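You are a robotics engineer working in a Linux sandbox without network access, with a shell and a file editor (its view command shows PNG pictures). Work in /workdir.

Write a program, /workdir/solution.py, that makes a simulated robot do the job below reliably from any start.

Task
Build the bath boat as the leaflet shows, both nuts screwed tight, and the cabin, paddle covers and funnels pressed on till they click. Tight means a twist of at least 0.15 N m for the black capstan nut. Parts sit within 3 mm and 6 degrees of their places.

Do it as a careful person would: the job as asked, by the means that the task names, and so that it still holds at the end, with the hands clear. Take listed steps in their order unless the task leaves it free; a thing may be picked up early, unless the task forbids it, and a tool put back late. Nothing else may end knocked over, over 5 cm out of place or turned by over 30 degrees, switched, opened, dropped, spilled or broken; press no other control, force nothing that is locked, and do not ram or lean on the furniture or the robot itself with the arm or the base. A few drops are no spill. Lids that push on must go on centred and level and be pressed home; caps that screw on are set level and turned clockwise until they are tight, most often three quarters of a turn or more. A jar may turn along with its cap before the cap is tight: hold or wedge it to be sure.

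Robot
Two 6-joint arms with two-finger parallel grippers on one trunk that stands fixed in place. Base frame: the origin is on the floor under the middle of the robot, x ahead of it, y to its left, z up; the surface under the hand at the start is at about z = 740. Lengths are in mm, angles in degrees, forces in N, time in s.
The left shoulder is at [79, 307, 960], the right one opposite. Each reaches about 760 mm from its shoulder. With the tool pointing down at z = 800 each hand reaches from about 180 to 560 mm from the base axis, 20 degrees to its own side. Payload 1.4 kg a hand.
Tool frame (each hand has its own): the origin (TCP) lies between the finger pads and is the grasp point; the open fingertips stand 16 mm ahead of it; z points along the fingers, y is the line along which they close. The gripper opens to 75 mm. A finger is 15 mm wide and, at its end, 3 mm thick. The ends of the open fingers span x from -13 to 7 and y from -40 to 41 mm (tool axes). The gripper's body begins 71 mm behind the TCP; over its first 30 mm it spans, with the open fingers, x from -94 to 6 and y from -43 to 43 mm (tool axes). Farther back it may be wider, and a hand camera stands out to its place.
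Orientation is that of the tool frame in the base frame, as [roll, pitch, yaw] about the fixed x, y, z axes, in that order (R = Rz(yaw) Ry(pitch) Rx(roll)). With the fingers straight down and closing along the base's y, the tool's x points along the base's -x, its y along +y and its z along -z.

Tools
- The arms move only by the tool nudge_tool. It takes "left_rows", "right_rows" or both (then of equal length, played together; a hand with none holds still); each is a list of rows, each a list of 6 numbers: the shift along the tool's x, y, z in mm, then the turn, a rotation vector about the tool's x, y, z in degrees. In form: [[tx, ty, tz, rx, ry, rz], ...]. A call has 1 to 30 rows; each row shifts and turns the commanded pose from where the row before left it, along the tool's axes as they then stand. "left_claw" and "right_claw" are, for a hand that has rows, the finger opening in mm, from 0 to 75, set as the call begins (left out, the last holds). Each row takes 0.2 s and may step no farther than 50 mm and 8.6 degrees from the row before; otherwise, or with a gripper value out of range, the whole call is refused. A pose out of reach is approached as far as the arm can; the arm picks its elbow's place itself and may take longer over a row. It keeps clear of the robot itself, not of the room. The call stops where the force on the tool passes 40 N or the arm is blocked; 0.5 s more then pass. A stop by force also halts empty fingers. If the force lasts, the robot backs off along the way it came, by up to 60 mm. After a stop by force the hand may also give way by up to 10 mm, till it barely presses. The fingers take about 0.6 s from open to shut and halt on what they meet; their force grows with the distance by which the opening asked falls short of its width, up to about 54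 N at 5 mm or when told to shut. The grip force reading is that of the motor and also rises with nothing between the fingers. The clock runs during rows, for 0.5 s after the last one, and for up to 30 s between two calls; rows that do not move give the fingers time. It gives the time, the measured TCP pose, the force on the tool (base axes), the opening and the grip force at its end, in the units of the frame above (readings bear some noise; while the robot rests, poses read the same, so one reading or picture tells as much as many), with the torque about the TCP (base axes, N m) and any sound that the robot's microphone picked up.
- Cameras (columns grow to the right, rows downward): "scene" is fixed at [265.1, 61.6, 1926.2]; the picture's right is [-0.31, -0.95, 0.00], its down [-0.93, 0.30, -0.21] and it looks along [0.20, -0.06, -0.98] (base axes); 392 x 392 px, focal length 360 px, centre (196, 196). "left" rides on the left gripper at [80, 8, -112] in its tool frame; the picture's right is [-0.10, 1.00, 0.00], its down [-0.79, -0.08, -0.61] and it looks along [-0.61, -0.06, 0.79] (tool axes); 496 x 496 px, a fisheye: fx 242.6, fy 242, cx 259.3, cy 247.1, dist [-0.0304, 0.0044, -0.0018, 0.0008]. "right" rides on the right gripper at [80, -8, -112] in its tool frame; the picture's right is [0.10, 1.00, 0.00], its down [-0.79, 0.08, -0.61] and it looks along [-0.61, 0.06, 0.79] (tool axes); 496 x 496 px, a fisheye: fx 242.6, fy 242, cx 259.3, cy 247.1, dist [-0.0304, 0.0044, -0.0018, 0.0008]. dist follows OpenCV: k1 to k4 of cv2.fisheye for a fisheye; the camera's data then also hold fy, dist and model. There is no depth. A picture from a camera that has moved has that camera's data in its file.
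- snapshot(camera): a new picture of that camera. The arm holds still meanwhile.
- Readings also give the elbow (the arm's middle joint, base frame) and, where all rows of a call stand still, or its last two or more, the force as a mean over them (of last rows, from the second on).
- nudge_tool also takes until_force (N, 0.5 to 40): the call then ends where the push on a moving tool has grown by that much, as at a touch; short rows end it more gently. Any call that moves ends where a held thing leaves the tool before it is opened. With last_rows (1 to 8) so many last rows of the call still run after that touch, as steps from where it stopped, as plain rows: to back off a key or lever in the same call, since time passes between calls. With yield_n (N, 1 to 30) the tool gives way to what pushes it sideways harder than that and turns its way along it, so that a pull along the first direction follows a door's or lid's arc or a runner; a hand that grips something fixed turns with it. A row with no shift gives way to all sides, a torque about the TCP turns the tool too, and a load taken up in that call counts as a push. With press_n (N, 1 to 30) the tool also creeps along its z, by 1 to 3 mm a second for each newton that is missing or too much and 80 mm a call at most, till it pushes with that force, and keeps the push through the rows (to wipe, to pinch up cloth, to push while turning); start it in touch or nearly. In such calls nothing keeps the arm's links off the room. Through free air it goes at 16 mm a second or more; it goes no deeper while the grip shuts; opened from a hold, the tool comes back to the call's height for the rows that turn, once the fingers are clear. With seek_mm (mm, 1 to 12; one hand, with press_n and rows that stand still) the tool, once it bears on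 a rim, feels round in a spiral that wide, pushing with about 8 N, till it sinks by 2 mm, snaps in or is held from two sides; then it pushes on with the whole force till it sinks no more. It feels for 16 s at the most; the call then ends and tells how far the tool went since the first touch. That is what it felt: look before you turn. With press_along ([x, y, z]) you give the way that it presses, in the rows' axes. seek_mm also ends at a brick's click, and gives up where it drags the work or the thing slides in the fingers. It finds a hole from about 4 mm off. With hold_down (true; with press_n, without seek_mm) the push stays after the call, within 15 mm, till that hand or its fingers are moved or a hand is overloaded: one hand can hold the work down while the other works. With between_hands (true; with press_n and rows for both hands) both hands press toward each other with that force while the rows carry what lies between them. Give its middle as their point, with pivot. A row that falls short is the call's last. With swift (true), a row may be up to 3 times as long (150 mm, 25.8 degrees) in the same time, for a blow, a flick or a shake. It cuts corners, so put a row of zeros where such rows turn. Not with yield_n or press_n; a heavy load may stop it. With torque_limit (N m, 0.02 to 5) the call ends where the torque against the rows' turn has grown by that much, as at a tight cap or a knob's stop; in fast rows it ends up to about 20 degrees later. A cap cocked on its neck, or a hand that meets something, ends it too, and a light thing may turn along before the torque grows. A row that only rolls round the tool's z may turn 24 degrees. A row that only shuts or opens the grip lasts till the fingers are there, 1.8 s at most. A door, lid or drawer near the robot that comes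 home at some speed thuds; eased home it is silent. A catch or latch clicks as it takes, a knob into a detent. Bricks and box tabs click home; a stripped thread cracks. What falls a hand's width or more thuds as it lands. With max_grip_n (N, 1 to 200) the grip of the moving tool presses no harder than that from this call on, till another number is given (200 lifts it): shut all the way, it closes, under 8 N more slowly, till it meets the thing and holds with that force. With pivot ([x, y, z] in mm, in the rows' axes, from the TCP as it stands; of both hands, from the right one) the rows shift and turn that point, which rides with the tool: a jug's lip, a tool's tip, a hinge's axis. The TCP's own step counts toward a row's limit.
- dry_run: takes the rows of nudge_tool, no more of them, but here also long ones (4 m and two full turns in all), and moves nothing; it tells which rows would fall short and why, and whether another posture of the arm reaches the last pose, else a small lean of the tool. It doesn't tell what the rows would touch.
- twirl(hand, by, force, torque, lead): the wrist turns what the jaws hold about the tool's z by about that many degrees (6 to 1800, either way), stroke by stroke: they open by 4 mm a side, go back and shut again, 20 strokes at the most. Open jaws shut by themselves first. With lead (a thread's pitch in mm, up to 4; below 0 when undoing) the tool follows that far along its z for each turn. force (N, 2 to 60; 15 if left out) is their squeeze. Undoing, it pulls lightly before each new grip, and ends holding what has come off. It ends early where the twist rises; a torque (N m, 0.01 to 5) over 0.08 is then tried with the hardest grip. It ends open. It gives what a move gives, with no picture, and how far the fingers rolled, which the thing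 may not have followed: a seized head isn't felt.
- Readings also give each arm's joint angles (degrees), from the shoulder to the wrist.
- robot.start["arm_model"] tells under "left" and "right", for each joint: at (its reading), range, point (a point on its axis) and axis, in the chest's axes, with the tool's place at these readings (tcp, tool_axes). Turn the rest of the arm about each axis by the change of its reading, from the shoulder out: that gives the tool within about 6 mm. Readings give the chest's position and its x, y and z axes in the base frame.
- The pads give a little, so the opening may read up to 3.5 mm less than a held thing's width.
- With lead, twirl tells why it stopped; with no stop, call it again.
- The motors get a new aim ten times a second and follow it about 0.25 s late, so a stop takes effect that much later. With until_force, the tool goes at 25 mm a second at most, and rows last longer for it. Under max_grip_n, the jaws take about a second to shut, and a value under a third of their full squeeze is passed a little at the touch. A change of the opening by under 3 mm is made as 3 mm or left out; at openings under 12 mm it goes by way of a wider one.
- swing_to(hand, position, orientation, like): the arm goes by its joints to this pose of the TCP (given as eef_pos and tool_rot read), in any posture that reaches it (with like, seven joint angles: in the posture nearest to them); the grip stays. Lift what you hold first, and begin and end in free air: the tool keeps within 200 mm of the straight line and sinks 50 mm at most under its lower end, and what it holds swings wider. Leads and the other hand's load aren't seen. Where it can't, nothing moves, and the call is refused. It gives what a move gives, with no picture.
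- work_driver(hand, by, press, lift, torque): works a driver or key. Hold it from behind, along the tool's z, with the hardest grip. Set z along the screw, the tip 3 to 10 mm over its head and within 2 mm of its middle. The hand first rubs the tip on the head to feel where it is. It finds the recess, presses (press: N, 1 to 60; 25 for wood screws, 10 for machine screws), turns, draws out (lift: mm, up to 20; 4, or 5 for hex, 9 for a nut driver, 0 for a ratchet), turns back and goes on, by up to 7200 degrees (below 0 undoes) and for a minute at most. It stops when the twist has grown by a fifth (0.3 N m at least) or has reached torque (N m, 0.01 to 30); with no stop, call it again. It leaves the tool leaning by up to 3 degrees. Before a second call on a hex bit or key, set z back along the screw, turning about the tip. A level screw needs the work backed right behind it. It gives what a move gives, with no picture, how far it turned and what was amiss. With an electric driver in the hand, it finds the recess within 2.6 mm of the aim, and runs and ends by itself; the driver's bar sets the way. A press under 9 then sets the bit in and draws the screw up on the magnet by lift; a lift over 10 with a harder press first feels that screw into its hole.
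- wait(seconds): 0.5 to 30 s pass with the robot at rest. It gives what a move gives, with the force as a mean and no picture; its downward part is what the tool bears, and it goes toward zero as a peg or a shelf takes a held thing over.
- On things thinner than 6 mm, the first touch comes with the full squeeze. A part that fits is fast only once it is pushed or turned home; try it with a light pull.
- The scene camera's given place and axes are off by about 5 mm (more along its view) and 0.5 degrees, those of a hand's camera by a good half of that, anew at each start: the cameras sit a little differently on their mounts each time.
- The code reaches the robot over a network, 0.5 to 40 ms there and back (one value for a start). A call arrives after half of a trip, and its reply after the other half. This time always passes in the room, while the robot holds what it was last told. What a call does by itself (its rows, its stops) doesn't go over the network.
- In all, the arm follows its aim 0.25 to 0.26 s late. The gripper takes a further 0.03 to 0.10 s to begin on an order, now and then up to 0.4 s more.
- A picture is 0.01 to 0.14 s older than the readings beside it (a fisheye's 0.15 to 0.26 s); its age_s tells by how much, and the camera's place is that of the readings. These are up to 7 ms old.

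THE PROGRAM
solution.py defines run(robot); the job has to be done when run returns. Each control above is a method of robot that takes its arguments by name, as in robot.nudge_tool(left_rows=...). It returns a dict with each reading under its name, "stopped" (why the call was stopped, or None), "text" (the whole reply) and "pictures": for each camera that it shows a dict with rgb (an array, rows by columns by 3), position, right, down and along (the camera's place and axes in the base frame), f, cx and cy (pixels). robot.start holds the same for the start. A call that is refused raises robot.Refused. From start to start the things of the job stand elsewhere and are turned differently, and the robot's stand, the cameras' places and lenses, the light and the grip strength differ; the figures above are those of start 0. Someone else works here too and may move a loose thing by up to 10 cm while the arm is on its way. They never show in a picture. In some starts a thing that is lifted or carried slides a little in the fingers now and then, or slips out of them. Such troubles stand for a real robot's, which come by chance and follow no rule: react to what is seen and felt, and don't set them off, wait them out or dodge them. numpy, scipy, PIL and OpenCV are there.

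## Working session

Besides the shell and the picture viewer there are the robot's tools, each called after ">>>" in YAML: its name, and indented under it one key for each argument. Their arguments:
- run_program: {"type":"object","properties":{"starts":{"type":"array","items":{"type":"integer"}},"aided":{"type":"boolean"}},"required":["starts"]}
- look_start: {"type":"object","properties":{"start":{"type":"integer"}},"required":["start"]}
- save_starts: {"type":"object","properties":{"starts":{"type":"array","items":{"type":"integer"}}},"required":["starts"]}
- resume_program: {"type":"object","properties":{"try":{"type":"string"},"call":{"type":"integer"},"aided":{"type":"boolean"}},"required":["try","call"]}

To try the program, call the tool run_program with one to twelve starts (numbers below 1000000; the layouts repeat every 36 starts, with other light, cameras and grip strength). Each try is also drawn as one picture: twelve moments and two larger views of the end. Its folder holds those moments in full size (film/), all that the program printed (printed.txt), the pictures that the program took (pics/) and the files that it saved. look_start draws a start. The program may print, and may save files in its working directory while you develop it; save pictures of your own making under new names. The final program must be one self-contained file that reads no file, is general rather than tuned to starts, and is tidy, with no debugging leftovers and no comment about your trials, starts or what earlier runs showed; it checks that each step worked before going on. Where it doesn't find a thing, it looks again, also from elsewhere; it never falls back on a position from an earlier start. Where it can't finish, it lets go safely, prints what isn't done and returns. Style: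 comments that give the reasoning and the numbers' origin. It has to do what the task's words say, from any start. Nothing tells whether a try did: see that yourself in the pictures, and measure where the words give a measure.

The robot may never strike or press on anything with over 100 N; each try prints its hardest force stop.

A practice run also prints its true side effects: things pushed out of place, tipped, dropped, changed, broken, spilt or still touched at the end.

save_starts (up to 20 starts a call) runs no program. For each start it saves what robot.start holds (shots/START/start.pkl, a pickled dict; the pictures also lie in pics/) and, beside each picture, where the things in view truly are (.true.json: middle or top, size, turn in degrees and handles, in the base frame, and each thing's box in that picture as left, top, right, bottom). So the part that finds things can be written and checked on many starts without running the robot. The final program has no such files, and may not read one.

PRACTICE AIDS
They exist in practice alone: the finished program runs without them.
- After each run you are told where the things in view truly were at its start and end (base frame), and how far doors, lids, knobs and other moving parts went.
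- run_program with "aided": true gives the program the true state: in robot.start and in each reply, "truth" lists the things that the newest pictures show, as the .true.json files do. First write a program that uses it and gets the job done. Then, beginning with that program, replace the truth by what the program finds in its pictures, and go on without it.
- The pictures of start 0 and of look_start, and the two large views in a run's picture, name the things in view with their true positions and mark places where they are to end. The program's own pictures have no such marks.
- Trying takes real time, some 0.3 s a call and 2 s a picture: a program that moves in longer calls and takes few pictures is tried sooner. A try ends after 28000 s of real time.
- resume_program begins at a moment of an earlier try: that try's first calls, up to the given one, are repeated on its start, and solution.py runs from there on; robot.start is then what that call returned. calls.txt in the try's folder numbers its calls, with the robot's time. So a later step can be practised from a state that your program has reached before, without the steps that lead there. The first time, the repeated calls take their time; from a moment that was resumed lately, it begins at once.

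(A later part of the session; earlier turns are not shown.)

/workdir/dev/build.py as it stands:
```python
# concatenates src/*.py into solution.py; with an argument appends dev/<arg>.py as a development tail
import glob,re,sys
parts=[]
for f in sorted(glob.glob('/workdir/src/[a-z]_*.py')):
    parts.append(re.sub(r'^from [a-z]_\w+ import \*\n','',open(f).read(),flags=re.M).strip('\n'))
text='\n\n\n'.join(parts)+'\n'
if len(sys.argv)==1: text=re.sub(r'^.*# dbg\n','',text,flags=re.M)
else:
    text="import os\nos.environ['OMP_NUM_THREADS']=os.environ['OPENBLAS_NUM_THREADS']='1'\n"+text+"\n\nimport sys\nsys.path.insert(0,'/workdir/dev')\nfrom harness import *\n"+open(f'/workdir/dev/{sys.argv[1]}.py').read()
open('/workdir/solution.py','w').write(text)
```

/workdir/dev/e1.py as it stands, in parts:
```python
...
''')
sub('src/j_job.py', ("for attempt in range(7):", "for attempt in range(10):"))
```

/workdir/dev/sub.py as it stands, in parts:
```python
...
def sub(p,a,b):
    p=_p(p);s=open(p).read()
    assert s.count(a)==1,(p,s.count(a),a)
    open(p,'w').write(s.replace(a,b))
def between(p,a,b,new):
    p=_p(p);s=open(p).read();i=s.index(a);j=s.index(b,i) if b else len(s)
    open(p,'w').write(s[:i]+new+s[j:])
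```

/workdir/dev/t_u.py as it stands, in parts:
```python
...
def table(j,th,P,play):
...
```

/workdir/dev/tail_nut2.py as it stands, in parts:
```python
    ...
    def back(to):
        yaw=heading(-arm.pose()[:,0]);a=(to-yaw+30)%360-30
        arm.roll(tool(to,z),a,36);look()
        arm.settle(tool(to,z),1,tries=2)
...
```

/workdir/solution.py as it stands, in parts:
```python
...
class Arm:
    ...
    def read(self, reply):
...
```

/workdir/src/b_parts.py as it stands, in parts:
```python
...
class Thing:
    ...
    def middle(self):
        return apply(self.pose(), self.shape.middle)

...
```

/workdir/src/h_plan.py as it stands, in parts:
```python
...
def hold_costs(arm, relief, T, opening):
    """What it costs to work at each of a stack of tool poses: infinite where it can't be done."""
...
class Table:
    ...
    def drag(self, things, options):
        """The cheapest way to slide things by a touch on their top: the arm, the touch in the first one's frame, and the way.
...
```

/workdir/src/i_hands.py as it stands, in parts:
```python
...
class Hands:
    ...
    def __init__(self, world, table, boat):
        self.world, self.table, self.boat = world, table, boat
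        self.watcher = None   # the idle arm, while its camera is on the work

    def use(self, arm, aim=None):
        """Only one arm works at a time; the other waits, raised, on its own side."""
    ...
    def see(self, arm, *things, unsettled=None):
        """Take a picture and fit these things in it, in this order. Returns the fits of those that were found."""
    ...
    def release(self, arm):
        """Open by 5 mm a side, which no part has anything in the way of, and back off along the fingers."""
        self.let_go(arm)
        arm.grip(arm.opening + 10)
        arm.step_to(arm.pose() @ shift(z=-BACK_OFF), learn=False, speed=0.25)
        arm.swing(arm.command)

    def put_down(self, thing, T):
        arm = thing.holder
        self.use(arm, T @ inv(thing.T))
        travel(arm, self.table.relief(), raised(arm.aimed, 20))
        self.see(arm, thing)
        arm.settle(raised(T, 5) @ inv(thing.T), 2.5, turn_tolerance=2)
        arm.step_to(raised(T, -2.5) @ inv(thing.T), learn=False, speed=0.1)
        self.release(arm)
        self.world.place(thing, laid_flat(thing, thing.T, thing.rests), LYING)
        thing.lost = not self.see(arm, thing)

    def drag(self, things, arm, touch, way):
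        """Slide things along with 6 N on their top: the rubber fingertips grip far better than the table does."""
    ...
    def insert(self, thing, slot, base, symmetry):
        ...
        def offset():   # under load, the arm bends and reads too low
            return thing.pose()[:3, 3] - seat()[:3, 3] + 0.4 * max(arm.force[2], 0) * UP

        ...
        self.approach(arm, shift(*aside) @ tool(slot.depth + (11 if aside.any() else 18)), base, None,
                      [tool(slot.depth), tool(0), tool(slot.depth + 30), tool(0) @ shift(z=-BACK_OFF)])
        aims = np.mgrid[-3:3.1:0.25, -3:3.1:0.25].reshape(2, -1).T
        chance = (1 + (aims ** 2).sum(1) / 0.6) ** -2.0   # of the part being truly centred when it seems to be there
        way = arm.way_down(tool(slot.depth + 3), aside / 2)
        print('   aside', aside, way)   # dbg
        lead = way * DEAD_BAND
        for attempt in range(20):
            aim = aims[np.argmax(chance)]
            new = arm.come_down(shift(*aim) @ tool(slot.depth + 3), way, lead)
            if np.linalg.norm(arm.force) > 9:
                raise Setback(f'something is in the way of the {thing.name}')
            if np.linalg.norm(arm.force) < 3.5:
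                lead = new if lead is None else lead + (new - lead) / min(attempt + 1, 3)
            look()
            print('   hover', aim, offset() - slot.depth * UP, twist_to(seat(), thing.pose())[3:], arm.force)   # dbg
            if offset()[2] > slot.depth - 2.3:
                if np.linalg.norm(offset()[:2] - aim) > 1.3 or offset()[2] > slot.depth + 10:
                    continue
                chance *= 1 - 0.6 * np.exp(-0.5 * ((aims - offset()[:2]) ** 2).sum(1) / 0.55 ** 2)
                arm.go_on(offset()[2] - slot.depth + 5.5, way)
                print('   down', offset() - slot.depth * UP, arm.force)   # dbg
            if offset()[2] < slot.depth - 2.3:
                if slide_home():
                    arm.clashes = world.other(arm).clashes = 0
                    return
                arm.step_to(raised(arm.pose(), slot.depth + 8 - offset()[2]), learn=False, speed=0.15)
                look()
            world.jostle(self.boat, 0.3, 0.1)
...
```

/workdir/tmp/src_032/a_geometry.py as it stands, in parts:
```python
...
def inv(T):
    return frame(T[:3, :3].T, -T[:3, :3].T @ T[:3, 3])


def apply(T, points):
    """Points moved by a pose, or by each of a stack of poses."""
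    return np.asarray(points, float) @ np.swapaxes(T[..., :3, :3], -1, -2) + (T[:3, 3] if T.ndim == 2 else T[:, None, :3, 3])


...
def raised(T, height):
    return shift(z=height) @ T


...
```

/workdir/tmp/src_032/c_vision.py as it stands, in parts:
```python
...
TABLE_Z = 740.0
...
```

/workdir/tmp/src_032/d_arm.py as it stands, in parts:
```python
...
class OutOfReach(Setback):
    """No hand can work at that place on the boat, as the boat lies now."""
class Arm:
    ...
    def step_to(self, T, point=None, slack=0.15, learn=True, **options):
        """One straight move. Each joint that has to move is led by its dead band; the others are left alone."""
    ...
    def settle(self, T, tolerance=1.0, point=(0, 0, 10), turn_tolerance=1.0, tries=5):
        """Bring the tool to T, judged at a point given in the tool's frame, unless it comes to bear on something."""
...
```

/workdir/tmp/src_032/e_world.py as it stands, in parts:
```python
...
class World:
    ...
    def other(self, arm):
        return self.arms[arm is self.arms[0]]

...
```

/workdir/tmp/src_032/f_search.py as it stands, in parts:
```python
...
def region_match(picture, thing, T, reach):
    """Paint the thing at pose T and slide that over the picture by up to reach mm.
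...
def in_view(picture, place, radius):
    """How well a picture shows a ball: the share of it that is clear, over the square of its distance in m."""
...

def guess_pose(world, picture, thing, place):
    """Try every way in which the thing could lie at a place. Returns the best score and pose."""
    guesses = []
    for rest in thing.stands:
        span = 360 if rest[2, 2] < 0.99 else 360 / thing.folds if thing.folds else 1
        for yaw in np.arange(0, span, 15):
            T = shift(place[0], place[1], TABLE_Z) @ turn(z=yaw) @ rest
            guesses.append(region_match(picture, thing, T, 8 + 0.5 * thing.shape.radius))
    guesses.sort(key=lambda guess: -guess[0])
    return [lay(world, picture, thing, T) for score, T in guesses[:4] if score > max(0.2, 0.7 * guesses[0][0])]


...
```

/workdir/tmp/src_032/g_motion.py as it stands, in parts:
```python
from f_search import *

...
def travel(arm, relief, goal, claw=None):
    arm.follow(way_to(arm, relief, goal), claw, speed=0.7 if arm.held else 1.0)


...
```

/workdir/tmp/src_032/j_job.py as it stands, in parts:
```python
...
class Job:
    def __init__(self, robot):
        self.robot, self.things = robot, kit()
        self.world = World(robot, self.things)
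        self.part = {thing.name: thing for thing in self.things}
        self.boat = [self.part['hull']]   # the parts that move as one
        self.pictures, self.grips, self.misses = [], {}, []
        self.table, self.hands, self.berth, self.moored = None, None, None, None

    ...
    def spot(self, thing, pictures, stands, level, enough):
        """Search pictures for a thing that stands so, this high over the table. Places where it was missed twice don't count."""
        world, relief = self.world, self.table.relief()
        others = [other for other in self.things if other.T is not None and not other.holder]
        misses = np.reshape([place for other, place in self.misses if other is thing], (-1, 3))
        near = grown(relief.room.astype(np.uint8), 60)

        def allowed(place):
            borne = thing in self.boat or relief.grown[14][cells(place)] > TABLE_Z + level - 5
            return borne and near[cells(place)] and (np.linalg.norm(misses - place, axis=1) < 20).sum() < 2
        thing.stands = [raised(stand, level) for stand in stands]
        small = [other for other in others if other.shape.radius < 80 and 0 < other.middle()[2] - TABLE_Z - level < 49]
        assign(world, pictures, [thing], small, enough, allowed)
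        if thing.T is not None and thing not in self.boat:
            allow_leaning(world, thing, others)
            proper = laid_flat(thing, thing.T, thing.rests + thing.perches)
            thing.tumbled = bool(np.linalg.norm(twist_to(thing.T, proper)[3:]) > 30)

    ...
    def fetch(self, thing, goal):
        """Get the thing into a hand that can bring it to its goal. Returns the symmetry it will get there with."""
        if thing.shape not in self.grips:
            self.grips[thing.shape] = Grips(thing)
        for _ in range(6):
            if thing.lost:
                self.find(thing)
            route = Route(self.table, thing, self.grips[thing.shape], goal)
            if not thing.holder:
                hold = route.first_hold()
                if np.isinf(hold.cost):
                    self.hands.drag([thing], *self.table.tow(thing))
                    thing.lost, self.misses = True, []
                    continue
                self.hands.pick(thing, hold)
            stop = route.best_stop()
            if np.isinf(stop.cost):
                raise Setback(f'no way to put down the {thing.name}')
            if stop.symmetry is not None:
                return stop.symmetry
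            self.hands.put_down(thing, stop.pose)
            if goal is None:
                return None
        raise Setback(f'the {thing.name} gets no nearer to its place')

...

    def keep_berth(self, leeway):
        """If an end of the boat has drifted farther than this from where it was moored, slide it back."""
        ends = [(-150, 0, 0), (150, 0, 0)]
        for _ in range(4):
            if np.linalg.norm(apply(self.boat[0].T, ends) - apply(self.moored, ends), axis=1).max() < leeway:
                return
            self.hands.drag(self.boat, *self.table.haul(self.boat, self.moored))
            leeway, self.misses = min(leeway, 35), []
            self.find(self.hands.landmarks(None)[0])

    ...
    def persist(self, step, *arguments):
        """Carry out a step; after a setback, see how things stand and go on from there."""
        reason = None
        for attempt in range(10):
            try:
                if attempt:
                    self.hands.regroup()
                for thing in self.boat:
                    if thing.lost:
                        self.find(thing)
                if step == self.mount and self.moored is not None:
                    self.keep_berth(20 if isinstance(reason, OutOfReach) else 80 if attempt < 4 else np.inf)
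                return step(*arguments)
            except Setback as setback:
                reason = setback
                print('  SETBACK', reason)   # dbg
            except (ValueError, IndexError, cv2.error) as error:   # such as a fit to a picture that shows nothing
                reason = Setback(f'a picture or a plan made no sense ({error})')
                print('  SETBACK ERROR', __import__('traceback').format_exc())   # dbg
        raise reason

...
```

```bash
cd /workdir/dev; cp /tmp/e1.py e1.py; cat >> e1.py <<'EOF'
sub('i_hands', """            aim = aims[np.argmax(chance)]
""", """            aim = aims[np.argmax(chance * untried)]
""")
sub('i_hands', """                if np.linalg.norm(offset()[:2] - aim) > 1.3 or offset()[2] > slot.depth + 10:
                    continue
                chance *= 1 - 0.6 * np.exp(-0.5 * ((aims - offset()[:2]) ** 2).sum(1) / 0.55 ** 2)
""", """                here, meant = (np.exp(-0.5 * ((aims - place) ** 2).sum(1) / 0.55 ** 2) for place in (offset()[:2], aim))
                if (chance * untried) @ (here - 0.15 * meant) < 0 or offset()[2] > slot.depth + 10:
                    continue
                untried *= 1 - 0.6 * here
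""")
sub('i_hands', """        self.watcher = None   # the idle arm, while its camera is on the work
""", """        self.watcher = None   # the idle arm, while its camera is on the work
        self.untried = {}     # for each slot, how little each aim has been tried
""")
between('i_hands', "        self.use(arm, T @ inv(thing.T))\n", "        self.release(arm)\n", """        self.use(arm, T @ inv(thing.T))
        travel(arm, relief, raised(arm.aimed, 20))
        self.see(arm, thing)
        tool = T @ inv(thing.T)
        if np.isinf(hold_costs(arm, relief, raised(tool, 3)[None], arm.opening + 10)[0]):
            # It has turned in the fingers, and the hand has no room to follow: let it down on a corner.
            tool = raised(arm.aimed, max(TABLE_Z - apply(arm.aimed @ thing.T, thing.shape.corners)[:, 2].min(), -2))
        arm.settle(raised(tool, 5), 2.5, turn_tolerance=2)
        arm.step_to(raised(tool, -2.5), learn=False, speed=0.1)
""")
sub('i_hands', """    def put_down(self, thing, T):
        arm = thing.holder
""", """    def put_down(self, thing, T):
        arm, relief = thing.holder, self.table.relief()
""")
sub('f_search', """def guess_pose(""", '''def still_there(pictures, thing):
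    """Whether a thing shows where it is thought to be, or that place doesn't show at all."""
    views = [picture for picture in pictures if in_view(picture, thing.middle(), 10) > 4]
    return not views or any(region_match(picture, thing, thing.T, 8)[0] > 0.35 for picture in views)


def guess_pose(''')
sub('j_job', """        small = [other for other in others if other.shape.radius < 80 and 0 < other.middle()[2] - TABLE_Z - level < 49]
""", """        small = [other for other in others if other.shape.radius < 80 and 0 < other.middle()[2] - TABLE_Z - level < 49
                 and (other in self.boat or still_there(pictures, other))]
""")
sub('j_job', """                if np.isinf(hold.cost):
""", """                if np.isinf(hold.cost) and self.drift() > 20 and thing not in self.hemmed_in:
                    self.hemmed_in.append(thing)
                    raise OutOfReach(f'the boat lies in the way to the {thing.name}')
                if np.isinf(hold.cost):
""")
sub('j_job', "self.pictures, self.grips, self.misses = [], {}, []", "self.pictures, self.grips, self.misses, self.hemmed_in = [], {}, [], []")
between('j_job', "    def keep_berth(", "            self.hands.drag(self.boat", '''    def drift(self):
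        """How far the ends of the boat have been pushed from where it was moored."""
        ends = [(-150, 0, 0), (150, 0, 0)]
        if self.moored is None:
            return 0.0
        return np.linalg.norm(apply(self.boat[0].T, ends) - apply(self.moored, ends), axis=1).max()

    def keep_berth(self, leeway):
        """If the boat has drifted farther than this, slide it back."""
        for _ in range(4):
            if self.drift() < leeway:
                return
''')
sub('j_job', "if step == self.mount and self.moored is not None:", "if step == self.mount:")
sub('j_job', "for attempt in range(10):", "for attempt in range(16):")
sub('dev/tail_steps.py', "1300", "1900")
EOF
python3 e1.py; rm e1.py; grep -n "def holder_shape" -A8 ../src/b_parts.py; cat ../src/e_world.py
```

```text
98:def holder_shape():
99-    """The wooden stand of the wheels and the mast, with its origin on the table under the wheels."""
100-    s = Shape(1.5).box(-38, 113, -41, 41, 0, 8, WOOD).box(68, 98, -26, -15, 8, 26, WOOD)
101-    for y in (-25, 25):
102-        s.box(-10, 10, y - 3, y + 3, 8, 40, WOOD).box(-4, 4, y - 3, y + 3, 31, 40, None)
103-    return s.cylinder(*SOCKET, 7.3, 8, 22, WOOD).cylinder(*SOCKET, 4.1, 8, 22, None).finish()
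104-
105-
106-def hand_shapes(opening):
from b_parts import *
from c_vision import *
from d_arm import *

# --------------------------------------------------------------------- world


class World:
    """A Kalman filter over the arms' calibration and the poses of all things.

    Every outline that is fitted in a picture refines the thing's pose and the arm's calibration
    together. The state is kept in the arms and things themselves; here lives its covariance.
    """

    WOBBLE = np.array([0.9, 0.9, 0.8, 0.2, 0.2, 0.2])        # what the arm model leaves over
    FIT_ERROR = np.array([0.15, 0.15, 0.4, 0.35, 0.35, 0.2])  # what blur and shading do to a fit, camera axes

    def __init__(self, robot, things):
        self.robot, self.things = robot, things
        self.arms = [Arm(robot, side) for side in ('left', 'right')]
        spread = []
        for arm in self.arms:   # per arm: calibration, base, camera mount, wobble
            arm.states = np.split(len(spread) + np.arange(29), [11, 17, 23])
            spread += [1.5, 1.5, 1.5, 2.5, 2.5, 3.5, 0.2, 0.3, 0.3, 0.4, 0.5, 6, 6, 1, 0.4, 0.4, 0,
                       2.5, 2.5, 2.5, 0.2, 0.2, 0.2, *self.WOBBLE]
        for thing in things:
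            thing.states = len(spread) + np.arange(6)
            spread += [0.0] * 6
        self.P = np.diag(np.square(spread))
        self.fingers, self.table = {}, {'left': TABLE_RGB, 'right': TABLE_RGB}
        self.lenses = {side: Picture(robot.start['pictures'][side]) for side in self.table}

    # ---- bookkeeping

    def place(self, thing, T, spread, holder=None, pivot=None):
        """Set a thing's pose afresh, with the spread of its twist."""
        thing.T, thing.holder = T, holder
        self.P[thing.states] = self.P[:, thing.states] = 0
        self.loosen(thing, spread, pivot)

    def spread(self, thing, spread, pivot=None):
        """The covariance of a twist about the pivot, or about the thing's middle."""
        G = np.zeros((len(self.P), 6))
        G[thing.states] = lever(thing.T[:3, 3] - (apply(thing.T, thing.shape.middle) if pivot is None else pivot)) * spread
        return G @ G.T

    def loosen(self, thing, spread, pivot=None):
        self.P += self.spread(thing, spread, pivot)

    def tie(self, thing, base, T, spread):
        """Set a thing's pose to one that shares the errors of the thing it sits on."""
        thing.T, thing.holder = T, None
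        G = lever(T[:3, 3] - base.T[:3, 3])
        self.P[thing.states] = G @ self.P[base.states]
        self.P[:, thing.states] = self.P[:, base.states] @ G.T
        self.loosen(thing, spread)

    def sliding(self, things, mm, degrees):
        """The covariance of these things having slid as one: on the table, or between the fingers."""
        first, G = things[0], np.zeros((len(self.P), 6))
        pivot = first.holder.pinch if first.holder else first.middle()
        spread = np.repeat([mm, degrees], 3) * ([1, 0.1, 1, 0.15, 1, 0.15] if first.holder else [1, 1, 0, 0, 0, 1])
        for thing in things:
            G[thing.states] = lever(thing.T[:3, 3] - pivot) * spread
        return G @ G.T

    def jostle(self, things, mm, degrees):
        self.P += self.sliding(things, mm, degrees)

    def correct(self, change):
        for arm in self.arms:
            calibration, base, mount, wobble = (change[states] for states in arm.states)
            arm.calibration, arm.base, arm.wobble = arm.calibration + calibration, arm.base + base, arm.wobble + wobble
            arm.mount = twisted(arm.mount, mount)
        for thing in self.things:
            if thing.T is not None:
                thing.T = twisted(thing.T, change[thing.states])

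    # ---- seeing

    def fingers_of(self, arm):
        opening = round(arm.opening)
        if opening not in self.fingers:
            self.fingers[opening] = hand_shapes(opening)
        return self.fingers[opening]

    def other(self, arm):
        return self.arms[arm is self.arms[0]]

    def look(self, arm):
        reply = self.robot.snapshot(camera=arm.side)
        arm.listen(reply)
        picture = Picture(reply['pictures'][arm.side], self.table[arm.side])
        self.table[arm.side] = picture.table
        picture.arm, picture.fingers, picture.q, picture.play = arm, self.fingers_of(arm), arm.q, arm.play
        self.renew_wobble(arm)
        picture.T = arm.pose() @ arm.mount
        return picture

    def renew_wobble(self, arm):
        """The wobble is forgotten over some five degrees of joint travel."""
        kept, states = min(np.exp(-arm.travelled / 5), 0.95), arm.states[3]
        arm.wobble, arm.travelled = arm.wobble * kept, 0.0
        self.P[states] *= kept
        self.P[:, states] *= kept
        self.P[states, states] += (1 - kept ** 2) * self.WOBBLE ** 2

    def review(self, pictures, things):
        """Go through earlier pictures again, as if the arms stood where they took them."""
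        now = [(arm.q, arm.play) for arm in self.arms]
        for picture in pictures:
            arm = picture.arm
            arm.q, arm.play, arm.travelled = picture.q, picture.play, np.inf
            self.renew_wobble(arm)
            picture.T = arm.pose() @ arm.mount
            for thing in things:
                self.observe(picture, thing)
        for arm, stand in zip(self.arms, now):
            (arm.q, arm.play), arm.travelled = stand, np.inf
            self.renew_wobble(arm)

    def bodies(self, picture, without=None):
        """All that may hide something in a picture, with poses in the camera's frame: its own hand comes first."""
        tool, base, other = inv(picture.arm.mount), inv(picture.T), self.other(picture.arm)
        return ([(picture.fingers, tool), (HAND_BODY, tool)]
                + list(zip((self.fingers_of(other), HAND_BODY, HAND_CAMERA), [base @ other.pose()] * 3))
                + [(thing.shape, base @ thing.pose()) for thing in self.things if thing.T is not None and thing is not without])

    def sway(self, arm, point):
        """How the tool's twist about a point, in base axes, changes with the state."""
        G = np.zeros((6, len(self.P)))
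        calibration, base, _, wobble = arm.states
        G[:, wobble], G[:, base] = lever(point - arm.pose()[:3, 3]), lever(point - arm.shoulder)
        G[:, calibration] = G[:, wobble] @ arm.jacobian(arm.true_joints(arm.q)) @ arm.error_terms(arm.q)
        return G

    def sensitivity(self, arm, thing, T):
        """How the pose T of a thing in the arm's camera changes with the state. No thing: the fingers."""
        H, camera = np.zeros((6, len(self.P))), arm.pose() @ arm.mount
        if thing is not None:
            place = apply(camera, T[:3, 3])
            H = (self.sway(thing.holder, place) if thing.holder else H) - self.sway(arm, place)
            H[:, thing.states] = both(thing.holder.pose()) if thing.holder else np.eye(6)
            H = both(inv(camera)) @ H
        H[:, arm.states[2]] = -both(inv(arm.mount)) @ lever(arm.mount[:3, :3] @ T[:3, 3])
        return H

    def doubt(self, picture, T):
        """The covariance of where a known pose T appears in the picture, as far as it is due to the arm."""
        probe = self.things[0]
        H = self.sensitivity(picture.arm, probe, inv(picture.T) @ T)
        H[:, probe.states] = 0
        return H @ self.P @ H.T + np.diag(self.FIT_ERROR ** 2)

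    def observe(self, picture, thing=None, enough=0.75, upsets=()):
        """Fit a thing (or the fingers) in the newest picture and learn from it. Returns the fit, if it is good.

        upsets are the covariances of ever greater mishaps; one is believed only if it makes for a clearly better fit.
        """
        arm = picture.arm
        if thing is None:
            shape, T, others = picture.fingers, inv(arm.mount), [(HAND_BODY, inv(arm.mount))]
        else:
            shape, T, others = thing.shape, inv(picture.T) @ thing.pose(), self.bodies(picture, thing)
        H, options = self.sensitivity(arm, thing, T), []
        # Polished steel's edges shift with what they mirror, so its size says little about its distance and tilt.
        error = self.FIT_ERROR * ([1, 1, 6, 6, 6, 1] if thing and STEEL in thing.colours else 1)
        for k, upset in enumerate((0, *upsets)):
            S = H @ (self.P + upset) @ H.T + np.diag(error ** 2)
            fit = search_pose(picture, shape, T, S, others)
            options.append((fit.merit - 0.12 * k, fit, S, self.P + upset))
            _, fit, S, P = max(options, key=lambda option: option[0])
            if fit.merit > (0.75 if k else 1.05) or fit.length < 60:   # a scrap of outline can't prove a mishap
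                break
        self.last = fit   # dbg
        if fit.merit < enough:
            return None
        prior = np.linalg.inv(S)
        gain = P @ H.T @ prior
        self.correct(gain @ twist_to(T, fit.T))
        P = P - gain @ (S - np.linalg.inv(prior + fit.information)) @ gain.T
        self.P = (P + P.T) / 2
        picture.T = arm.pose() @ arm.mount
        return fit
```

```bash
cd /workdir; cat src/g_motion.py; sed -n 1,30p src/a_geometry.py; sed -n 1,15p src/b_parts.py; sed -n 106,176p src/b_parts.py
```

```text
from f_search import *

# -------------------------------------------------------------------- motion

SHELF = 145     # the hand keeps this far ahead, off the shelf under the robot's chest
CELL, CORNER, GRID = 2.0, np.array([100.0, -760.0]), (400, 760)   # the map of the table


def finger_points():
    """Points all over the shut fingers, closest together near their tips."""
    z = np.array([16, 13, 10, 6, 2, -3, -8, -14, -20, -27, -34, -41, -49, -57, -68.0])
    sections = np.array(FINGER)[::-1]
    front, thick = (np.interp(z, sections[:, 0], sections[:, k]) for k in (2, 3))
    back = np.interp(z, [-54, -11, 4, 16], [-94, -28.2, -17.1, -5.9])   # their backs flare out, unseen by the hand's camera
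    return np.vstack([np.c_[back + a * (front - back), side * (0.01 + b * thick), z]
                      for side in (1, -1) for a in (0, 0.33, 0.67, 1) for b in (0, 1)])


def body_points():
    """Points on the gripper's body and on its camera, which stands out by 15 mm beyond its lens."""
    def skin(low, high, step):
        grid = np.stack(np.meshgrid(*[np.linspace(a, b, int((b - a) / step) + 2) for a, b in zip(low, high)]), -1).reshape(-1, 3)
        return grid[((grid == low) | (grid == high)).any(1)]
    camera = apply(shift(80, 0, -112) @ turn(y=-37.7), skin((-17, -28, -25), (17, 28, 5), 20))
    return np.vstack([skin((-94, -46, -205), (8, 46, -71), 30), camera])


FINGER_POINTS, BODY_POINTS = finger_points(), body_points()


def fingers_at(T, opening):
    """The fingers' points for a stack of poses, with one opening or one for each."""
    spread = np.sign(FINGER_POINTS[:, 1:2]) * np.reshape(opening, (-1, 1, 1)) / 2
    return apply(T, FINGER_POINTS) + spread * T[:, None, :3, 1]


def cells(points):
    index = np.rint((points[..., :2] - CORNER) / CELL).astype(int)
    return np.clip(index[..., 0], 0, GRID[0] - 1), np.clip(index[..., 1], 0, GRID[1] - 1)


def grown(image, mm):
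    size = 2 * int(mm / CELL) + 1
    return cv2.dilate(image, cv2.getStructuringElement(cv2.MORPH_ELLIPSE, (size, size)))


def convex_region(points):
    mask = np.zeros(GRID, np.uint8)
    return cv2.fillConvexPoly(mask, cv2.convexHull(np.stack(cells(points)[::-1], -1).astype(np.int32)), 1)


def depth_in(mask):
    """How far each cell lies inside a region, in mm."""
    return CELL * cv2.distanceTransform(mask.astype(np.uint8), cv2.DIST_L2, 5)


class Relief:
    """The heights of these things over the table's map; endless outside the room."""

    def __init__(self, things, room):
        self.height = np.full(GRID, TABLE_Z, np.float32)
        for thing in things:
            i, j = cells(apply(thing.T, thing.shape.corners))
            i, j = np.mgrid[i.min():i.max() + 1, j.min():j.max() + 1].reshape(2, -1)
            eye, R = thing.middle() + 1e5 * UP, thing.T[:3, :3]
            rays = unit(np.c_[CORNER + CELL * np.c_[i, j], 0 * i + TABLE_Z] - eye)
            top = eye[2] + rays[:, 2] * thing.shape.cast(apply(inv(thing.T), eye), rays @ R, UP @ R)[0]
            self.height[i, j] = np.maximum(self.height[i, j], top)
        self.room, self.grown = room, {mm: grown(self.height, mm) for mm in (2, 6, 14)}

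    def over(self, points, margin):
        """The least height of each set of points over whatever lies within the margin beside them."""
        return (points[..., 2] - self.grown[margin][cells(points)]).min(-1)

    def admits(self, arm, T):
        """For a stack of poses: whether the gripper's body is clear of things, walls and the other hand."""
        points = apply(T, BODY_POINTS)
        inside = self.room[cells(points)] & (points[..., 0] > SHELF) & (arm.sign * points[..., 1] > -260)
        return inside.all(-1) & (self.over(points, 14) > 5)


def load_points(arm, T):
    """Points on the hand and on what it holds, for a stack of poses."""
    points = [apply(T, BODY_POINTS), fingers_at(T, arm.opening)]
    if arm.held:
        points.append(apply(T @ arm.held.T, np.vstack([arm.held.shape.skeleton, arm.held.shape.corners])))
    return np.concatenate(points, axis=1)


def arm_points(arm, T):
    """Fewer of those points, and some round the links from the elbow on, which are about 60 mm thick."""
    joints = arm.chain(arm.joints_for(T))[1]
    axis = np.concatenate([np.linspace(joints[:, 2], joints[:, 3], 7, axis=1), joints[:, 3:5].mean(1, keepdims=True)], axis=1)
    return np.concatenate([load_points(arm, T)[:, ::2]] + [axis + 30 * way for way in np.r_[np.eye(3), -np.eye(3)]], axis=1)


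def way_to(arm, relief, goal):
    """The joints' path to a pose: up as far as the things along the way call for, across by the joints, and down."""
    start, end = arm.q, arm.joints_for(goal)
    count = int(np.abs((end - start) * [1, 1, 1, 1, 1, 0.6]).max() / 3.5) + 2
    T = arm.pose_at(np.linspace(start, end, count))
    points = load_points(arm, T)
    lowest, lack = points[..., 2].min(1), 20 - relief.over(points, 14)
    if np.linalg.norm((T[-1] - T[0])[:2, 3]) > 80:   # a part may have been moved unseen; the tallest stands 53 mm high
        lack = np.maximum(lack, TABLE_Z + 68 - lowest)
    lift = np.maximum((lowest + lack).max() - lowest, 0) * (lack.max() > 0)
    T[1:-1, 0, 3] += np.maximum(SHELF + 60 - points[1:-1, :, 0].min(1), 0)

    def upright(pose, height):
        return [raised(pose, h) for h in np.linspace(0, height, int(height / 20) + 2)]
    poses = np.array(upright(T[0], lift[0])[1:] + [raised(*pair) for pair in zip(T[1:-1], lift[1:-1])]
                     + upright(T[-1], lift[-1])[::-1])
    path, wanted = np.clip(arm.joints_for(poses), LOWEST, HIGHEST), load_points(arm, poses)[..., 2].min(1)
    for _ in range(12):   # where the joints don't get as high with that posture of the hand, the shoulder makes up for it
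        path[:, 1] -= np.maximum(wanted - load_points(arm, arm.pose_at(path))[..., 2].min(1), 0) / 12
    return path


def travel(arm, relief, goal, claw=None):
    arm.follow(way_to(arm, relief, goal), claw, speed=0.7 if arm.held else 1.0)


def viewpoints(arm, target, distance, count=800):
    """Tool poses from which the camera sees the target from that distance, just beyond the fingertips."""
    pitch, side, roll = np.random.default_rng(0).uniform((130, -30, -100), (200, 30, 100), (count, 3)).T
    R = about(2, heading(target - arm.shoulder) + 0 * roll) @ about(1, pitch) @ about(0, side) @ about(2, roll)
    T = frame(R, target - R @ apply(arm.mount, distance * unit([0, -0.4, 1])))
    return T[arm.margin(arm.joints_for(T)) > 4]


def vantage(world, relief, arm, base, poses):
    """A path for the idle arm to where its camera sees the part in this arm's hand go onto its base, or None.

    One camera can't tell depth to a millimetre, so the two lines of sight should cross at right angles.
    The idle arm keeps 62 mm from this one in all of its poses, of which the first is the one to be seen;
    more if the robot has found that too little.
    """
    watcher, thing = world.other(arm), arm.held
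    apart = 62 + 20 * (arm.clashes + watcher.clashes)
    target = apply(poses[0] @ thing.T, thing.shape.middle)
    busy = cKDTree(arm_points(arm, np.array(poses)).reshape(-1, 3))

    def clear(T):
        return np.isinf(busy.query(arm_points(watcher, T), distance_upper_bound=apart)[0]).all(1)
    q = np.random.default_rng(0).uniform(LOWEST + 3, HIGHEST - 3, (60000, 6))
    q[:, 0] = heading(target - watcher.shoulder) + 20 * watcher.sign + 0.4 * q[:, 0]
    T = watcher.pose_at(q[np.abs(q[:, 1:4].sum(1) - 150) < 55])
    camera = T @ watcher.mount
    sight = target - camera[:, :3, 3]
    crossing = np.linalg.norm(np.cross(unit(sight), unit(target - (poses[0] @ arm.mount)[:3, 3])), axis=1)
    merit = crossing * np.minimum(-unit(sight)[:, 2], 0.5) / np.maximum(np.linalg.norm(sight, axis=1), 170)
    merit *= ((unit(sight) * camera[:, :3, 2]).sum(1) > 0.78) & (T[:, 2, 3] > TABLE_Z + 40)
    k = np.argsort(-merit)[:min(1200, (merit > 0).sum())]
    k = k[relief.admits(watcher, T[k]) & (relief.over(fingers_at(T[k], 75), 14) > 25) & clear(T[k])
          & (apply(T[k], BODY_POINTS)[..., 0].min(1) > 190)]
    k = k[::1 + len(k) // 160][:80]
    scene = [(thing.shape, poses[0] @ thing.T), (base.shape, base.T)]
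    scene += [(shape, poses[0]) for shape in (world.fingers_of(arm), HAND_BODY, HAND_CAMERA)]
    scene += [(other.shape, other.T) for other in world.things if other.T is not None and other not in (thing, base)
              and np.linalg.norm(other.middle() - target) < other.shape.radius + 100]
    own = [(shape, inv(watcher.mount)) for shape in (world.fingers_of(watcher), HAND_BODY)]
    lens = world.lenses[watcher.side]
    notes = {}   # dbg
    for i in k:   # the length of outline that would show, of the part and of its base
        lens.T = camera[i]
        seen = [(shape, inv(lens.T) @ pose) for shape, pose in scene]
        lengths = [Edges(lens, *seen[n], own + seen[:n] + seen[n + 1:], 4).weight.sum() + 1 for n in (0, 1)]
        merit[i] *= min(lengths) / (min(lengths) + 100)
        notes[i] = np.round(lengths)   # dbg
    for i in k[np.argsort(-merit[k])][:30]:
        path = way_to(watcher, relief, T[i])
        if clear(watcher.pose_at(path)).all():
            print('   vantage', len(k), notes[i], crossing[i].round(2), int(np.linalg.norm(sight[i])), int(-sight[i, 2]))   # dbg
            return path
    print('   no vantage', len(k))   # dbg
    return None
from contextlib import suppress
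from itertools import product
from types import SimpleNamespace

import cv2
import numpy as np
from scipy.linalg import eigh
from scipy.spatial import cKDTree
from scipy.spatial.transform import Rotation

# ------------------------------------------------------------------ geometry
# Poses are 4 x 4 matrices in mm. A twist is (shift in mm, rotation vector in degrees).

RAD = np.pi / 180
UP = np.array([0.0, 0.0, 1.0])


def unit(v):
    v = np.asarray(v, float)
    return v / (np.linalg.norm(v, axis=-1, keepdims=True) + 1e-12)


def rot(vector):
    return cv2.Rodrigues(np.asarray(vector, float) * RAD)[0]


def about(axis, angle):
    """Rotation matrices about axis 0, 1 or 2 for any array of angles."""
    R = np.zeros(np.shape(angle) + (3, 3))
    i, j = (axis + 1) % 3, (axis + 2) % 3
from a_geometry import *

# --------------------------------------------------------------------- parts
# All dimensions were measured in close-up pictures. Each part has its origin in the middle of
# its underside (the wheels: on their axle), with x towards the bow and z up as in the finished boat.

PLAN = [(-150, 37), (85, 37), (115, 28), (137.4, 13.8), (150, 0), (137.4, -13.8), (115, -28), (85, -37), (-150, -37)]
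INSIDE = [(-146, 33), (84.4, 33), (113.3, 24.3), (134.8, 10.7), (144.6, 0), (134.8, -10.7), (113.3, -24.3), (84.4, -33),
          (-146, -33)]
RIM, DECK, CABIN, ROOF = 39.7, 5.8, 34.0, 5.0   # heights
POSTS, PEGS = (-86.0, 74.0), (-30.0, -2.0)      # x of the hull's threaded posts and of the cabin's pegs
SOCKET = (84.2, 25.0)                           # where the mast stands on the wooden holder

# A finger's sections: z, x of its back and of its front, thickness.
FINGER = ((16, -5.9, 6.3, 2.7), (-11, -25.9, 6.6, 7.3), (-45.8, -46, 6.7, 21.5), (-57, -65, 9.5, 22.4))
def hand_shapes(opening):
    """The fingers, and the gripper's body as far as it hides things from the camera."""
    fingers = Shape(1.5)
    for side in (1, -1):
        rings = [[(x, side * (opening / 2 + y), z) for x, y in ((back, 0), (front, 0), (front, thick), (back, thick))]
                 for z, back, front, thick in FINGER]
        for low, high in zip(rings, rings[1:]):
            fingers.loft(low, high, HAND)
    return fingers.finish()


HAND_BODY = Shape(20).box(-94, 9, -62, 62, -240, -54, HAND).finish()
HAND_CAMERA = Shape(20).box(9, 105, -30, 30, -150, -92, HAND).finish()


def resting(shape, R):
    """The pose in which a shape, turned by R, lies on the plane z = 0 with its middle over the origin."""
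    middle = apply(R, shape.middle)
    return shift(-middle[0], -middle[1], -apply(R, shape.corners)[:, 2].min()) @ R


class Thing:
    """A body with a pose: in the base frame, or in the tool's frame while an arm holds it.

    colours: those that give it away in a picture. rests: the ways it is laid down; tumbles: those it may fall into.
    folds: how often it looks the same in a turn about its own z (0: round). perch: its height on the holder.
    pinches: where the fingers can take it, as (middle, the axis they close along, width, how poor a hold that is).
    """

    def __init__(self, name, shape, colours=(), pinches=(), rests=(turn(),), tumbles=(), folds=1, perch=0.0):
        self.name, self.shape, self.colours, self.pinches, self.folds = name, shape, colours, pinches, folds
        self.rests, self.tumbles = ([resting(shape, R) for R in ways] for ways in (rests, tumbles))
        self.perches = [raised(resting(shape, turn()), perch)] * bool(perch)
        self.stands = self.perches or self.rests   # how it is looked for
        self.symmetries = np.array([turn(z=angle) for angle in np.arange(0, 360, 360 / (folds or 36))])
        if name == 'wheels':
            self.symmetries = np.array([turn(y=angle) @ S for angle in range(0, 360, 15) for S in self.symmetries])
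        side = np.sort(shape.high - shape.low)
        self.least = 0.04 * side[1] * side[2] if name in ('mast', 'life ring') else 0.15 * side[0] * side[2]
        self.T, self.holder, self.states, self.lost, self.tumbled = None, None, None, False, False

    def pose(self):
        return self.holder.pose() @ self.T if self.holder else self.T

    def middle(self):
        return apply(self.pose(), self.shape.middle)

    def axle(self):
        """The direction about which it can roll as it lies; zero if it can't."""
        return self.T[:3, 2] * (not self.folds and abs(self.T[2, 2]) < 0.5)


def kit():
    X, Y, Z = 0, 1, 2
    level, port, starboard, keel_up = (turn(x=angle) for angle in (0, -90, 90, 180))
    nut = nut_shape(), [BLACK], [((0, 0, 13), X, 26, 0), ((0, 0, 9.5), Z, 19, 1)], [level], [starboard], 0
    funnel = (funnel_shape(), [YELLOW], [((0, 0, z), X, 21.2, cost) for z, cost in ((31, 0), (14, 2), (38, 4), (4, 4))]
              + [((0, 0, 21), Z, 42, 1)], [level, starboard], [keel_up], 0)
    # High up, where a cover's arch is narrower than its block; the farther outboard, the more room beside the cabin.
    cover = ([((0, y, z), X, 56, cost) for y, z, cost in ((9, 15.5, 0), (6, 15.5, 0.15), (3, 15.5, 0.5), (12, 8, 2))]
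             + [((0, 0, 11), Y, 36.5, 0.3), ((0, 0, 9), Z, 18.1, 1)], [level], [port, starboard, keel_up])
    return [
        Thing('hull', hull_shape(), [BLUE], [((x, y, 30), Y, 4, 0) for x in (-26, 6) for y in (-35, 35)]),
        Thing('deck', deck_shape(), [BROWN],
              [((-8, 0, 14), Y, 30, 0)] + [((-10, y, 12.8), X, 35.8, 2) for y in (-29.5, 29.5)]),
        Thing('wheels', wheels_shape(), [ORANGE], [((0, 0, 0), X, 12.8, 0)], folds=2, perch=10),
        Thing('rudder', rudder_shape(), [YELLOW], [((0, 1.7, 42.7), X, 27, 0)], [turn(x=82)], folds=2),
        Thing('cabin', cabin_shape(), [WHITE], [((0, 0, 28), Y, 39, 0), ((-16, 0, 47), X, 35.6, 1)]
              + [((15, y, CABIN / 2), Z, CABIN, 1) for y in (-14, 14)], [level, starboard, port]),
        Thing('green cover', cover_shape(GREEN), [GREEN], *cover),
        Thing('red cover', cover_shape(RED), [RED], *cover),
```

```bash
cd /workdir; export OMP_NUM_THREADS=1; python3 dev/build.py tail_steps && python3 -m pyflakes solution.py 2>/dev/null | head; python3 -c "import ast;ast.parse(open('solution.py').read())"; cp -r src tmp/src_033; df -h . | tail -1; du -sh runs
```

```text
/dev/vda        252G   14G   68G  17% /
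12G	runs
```

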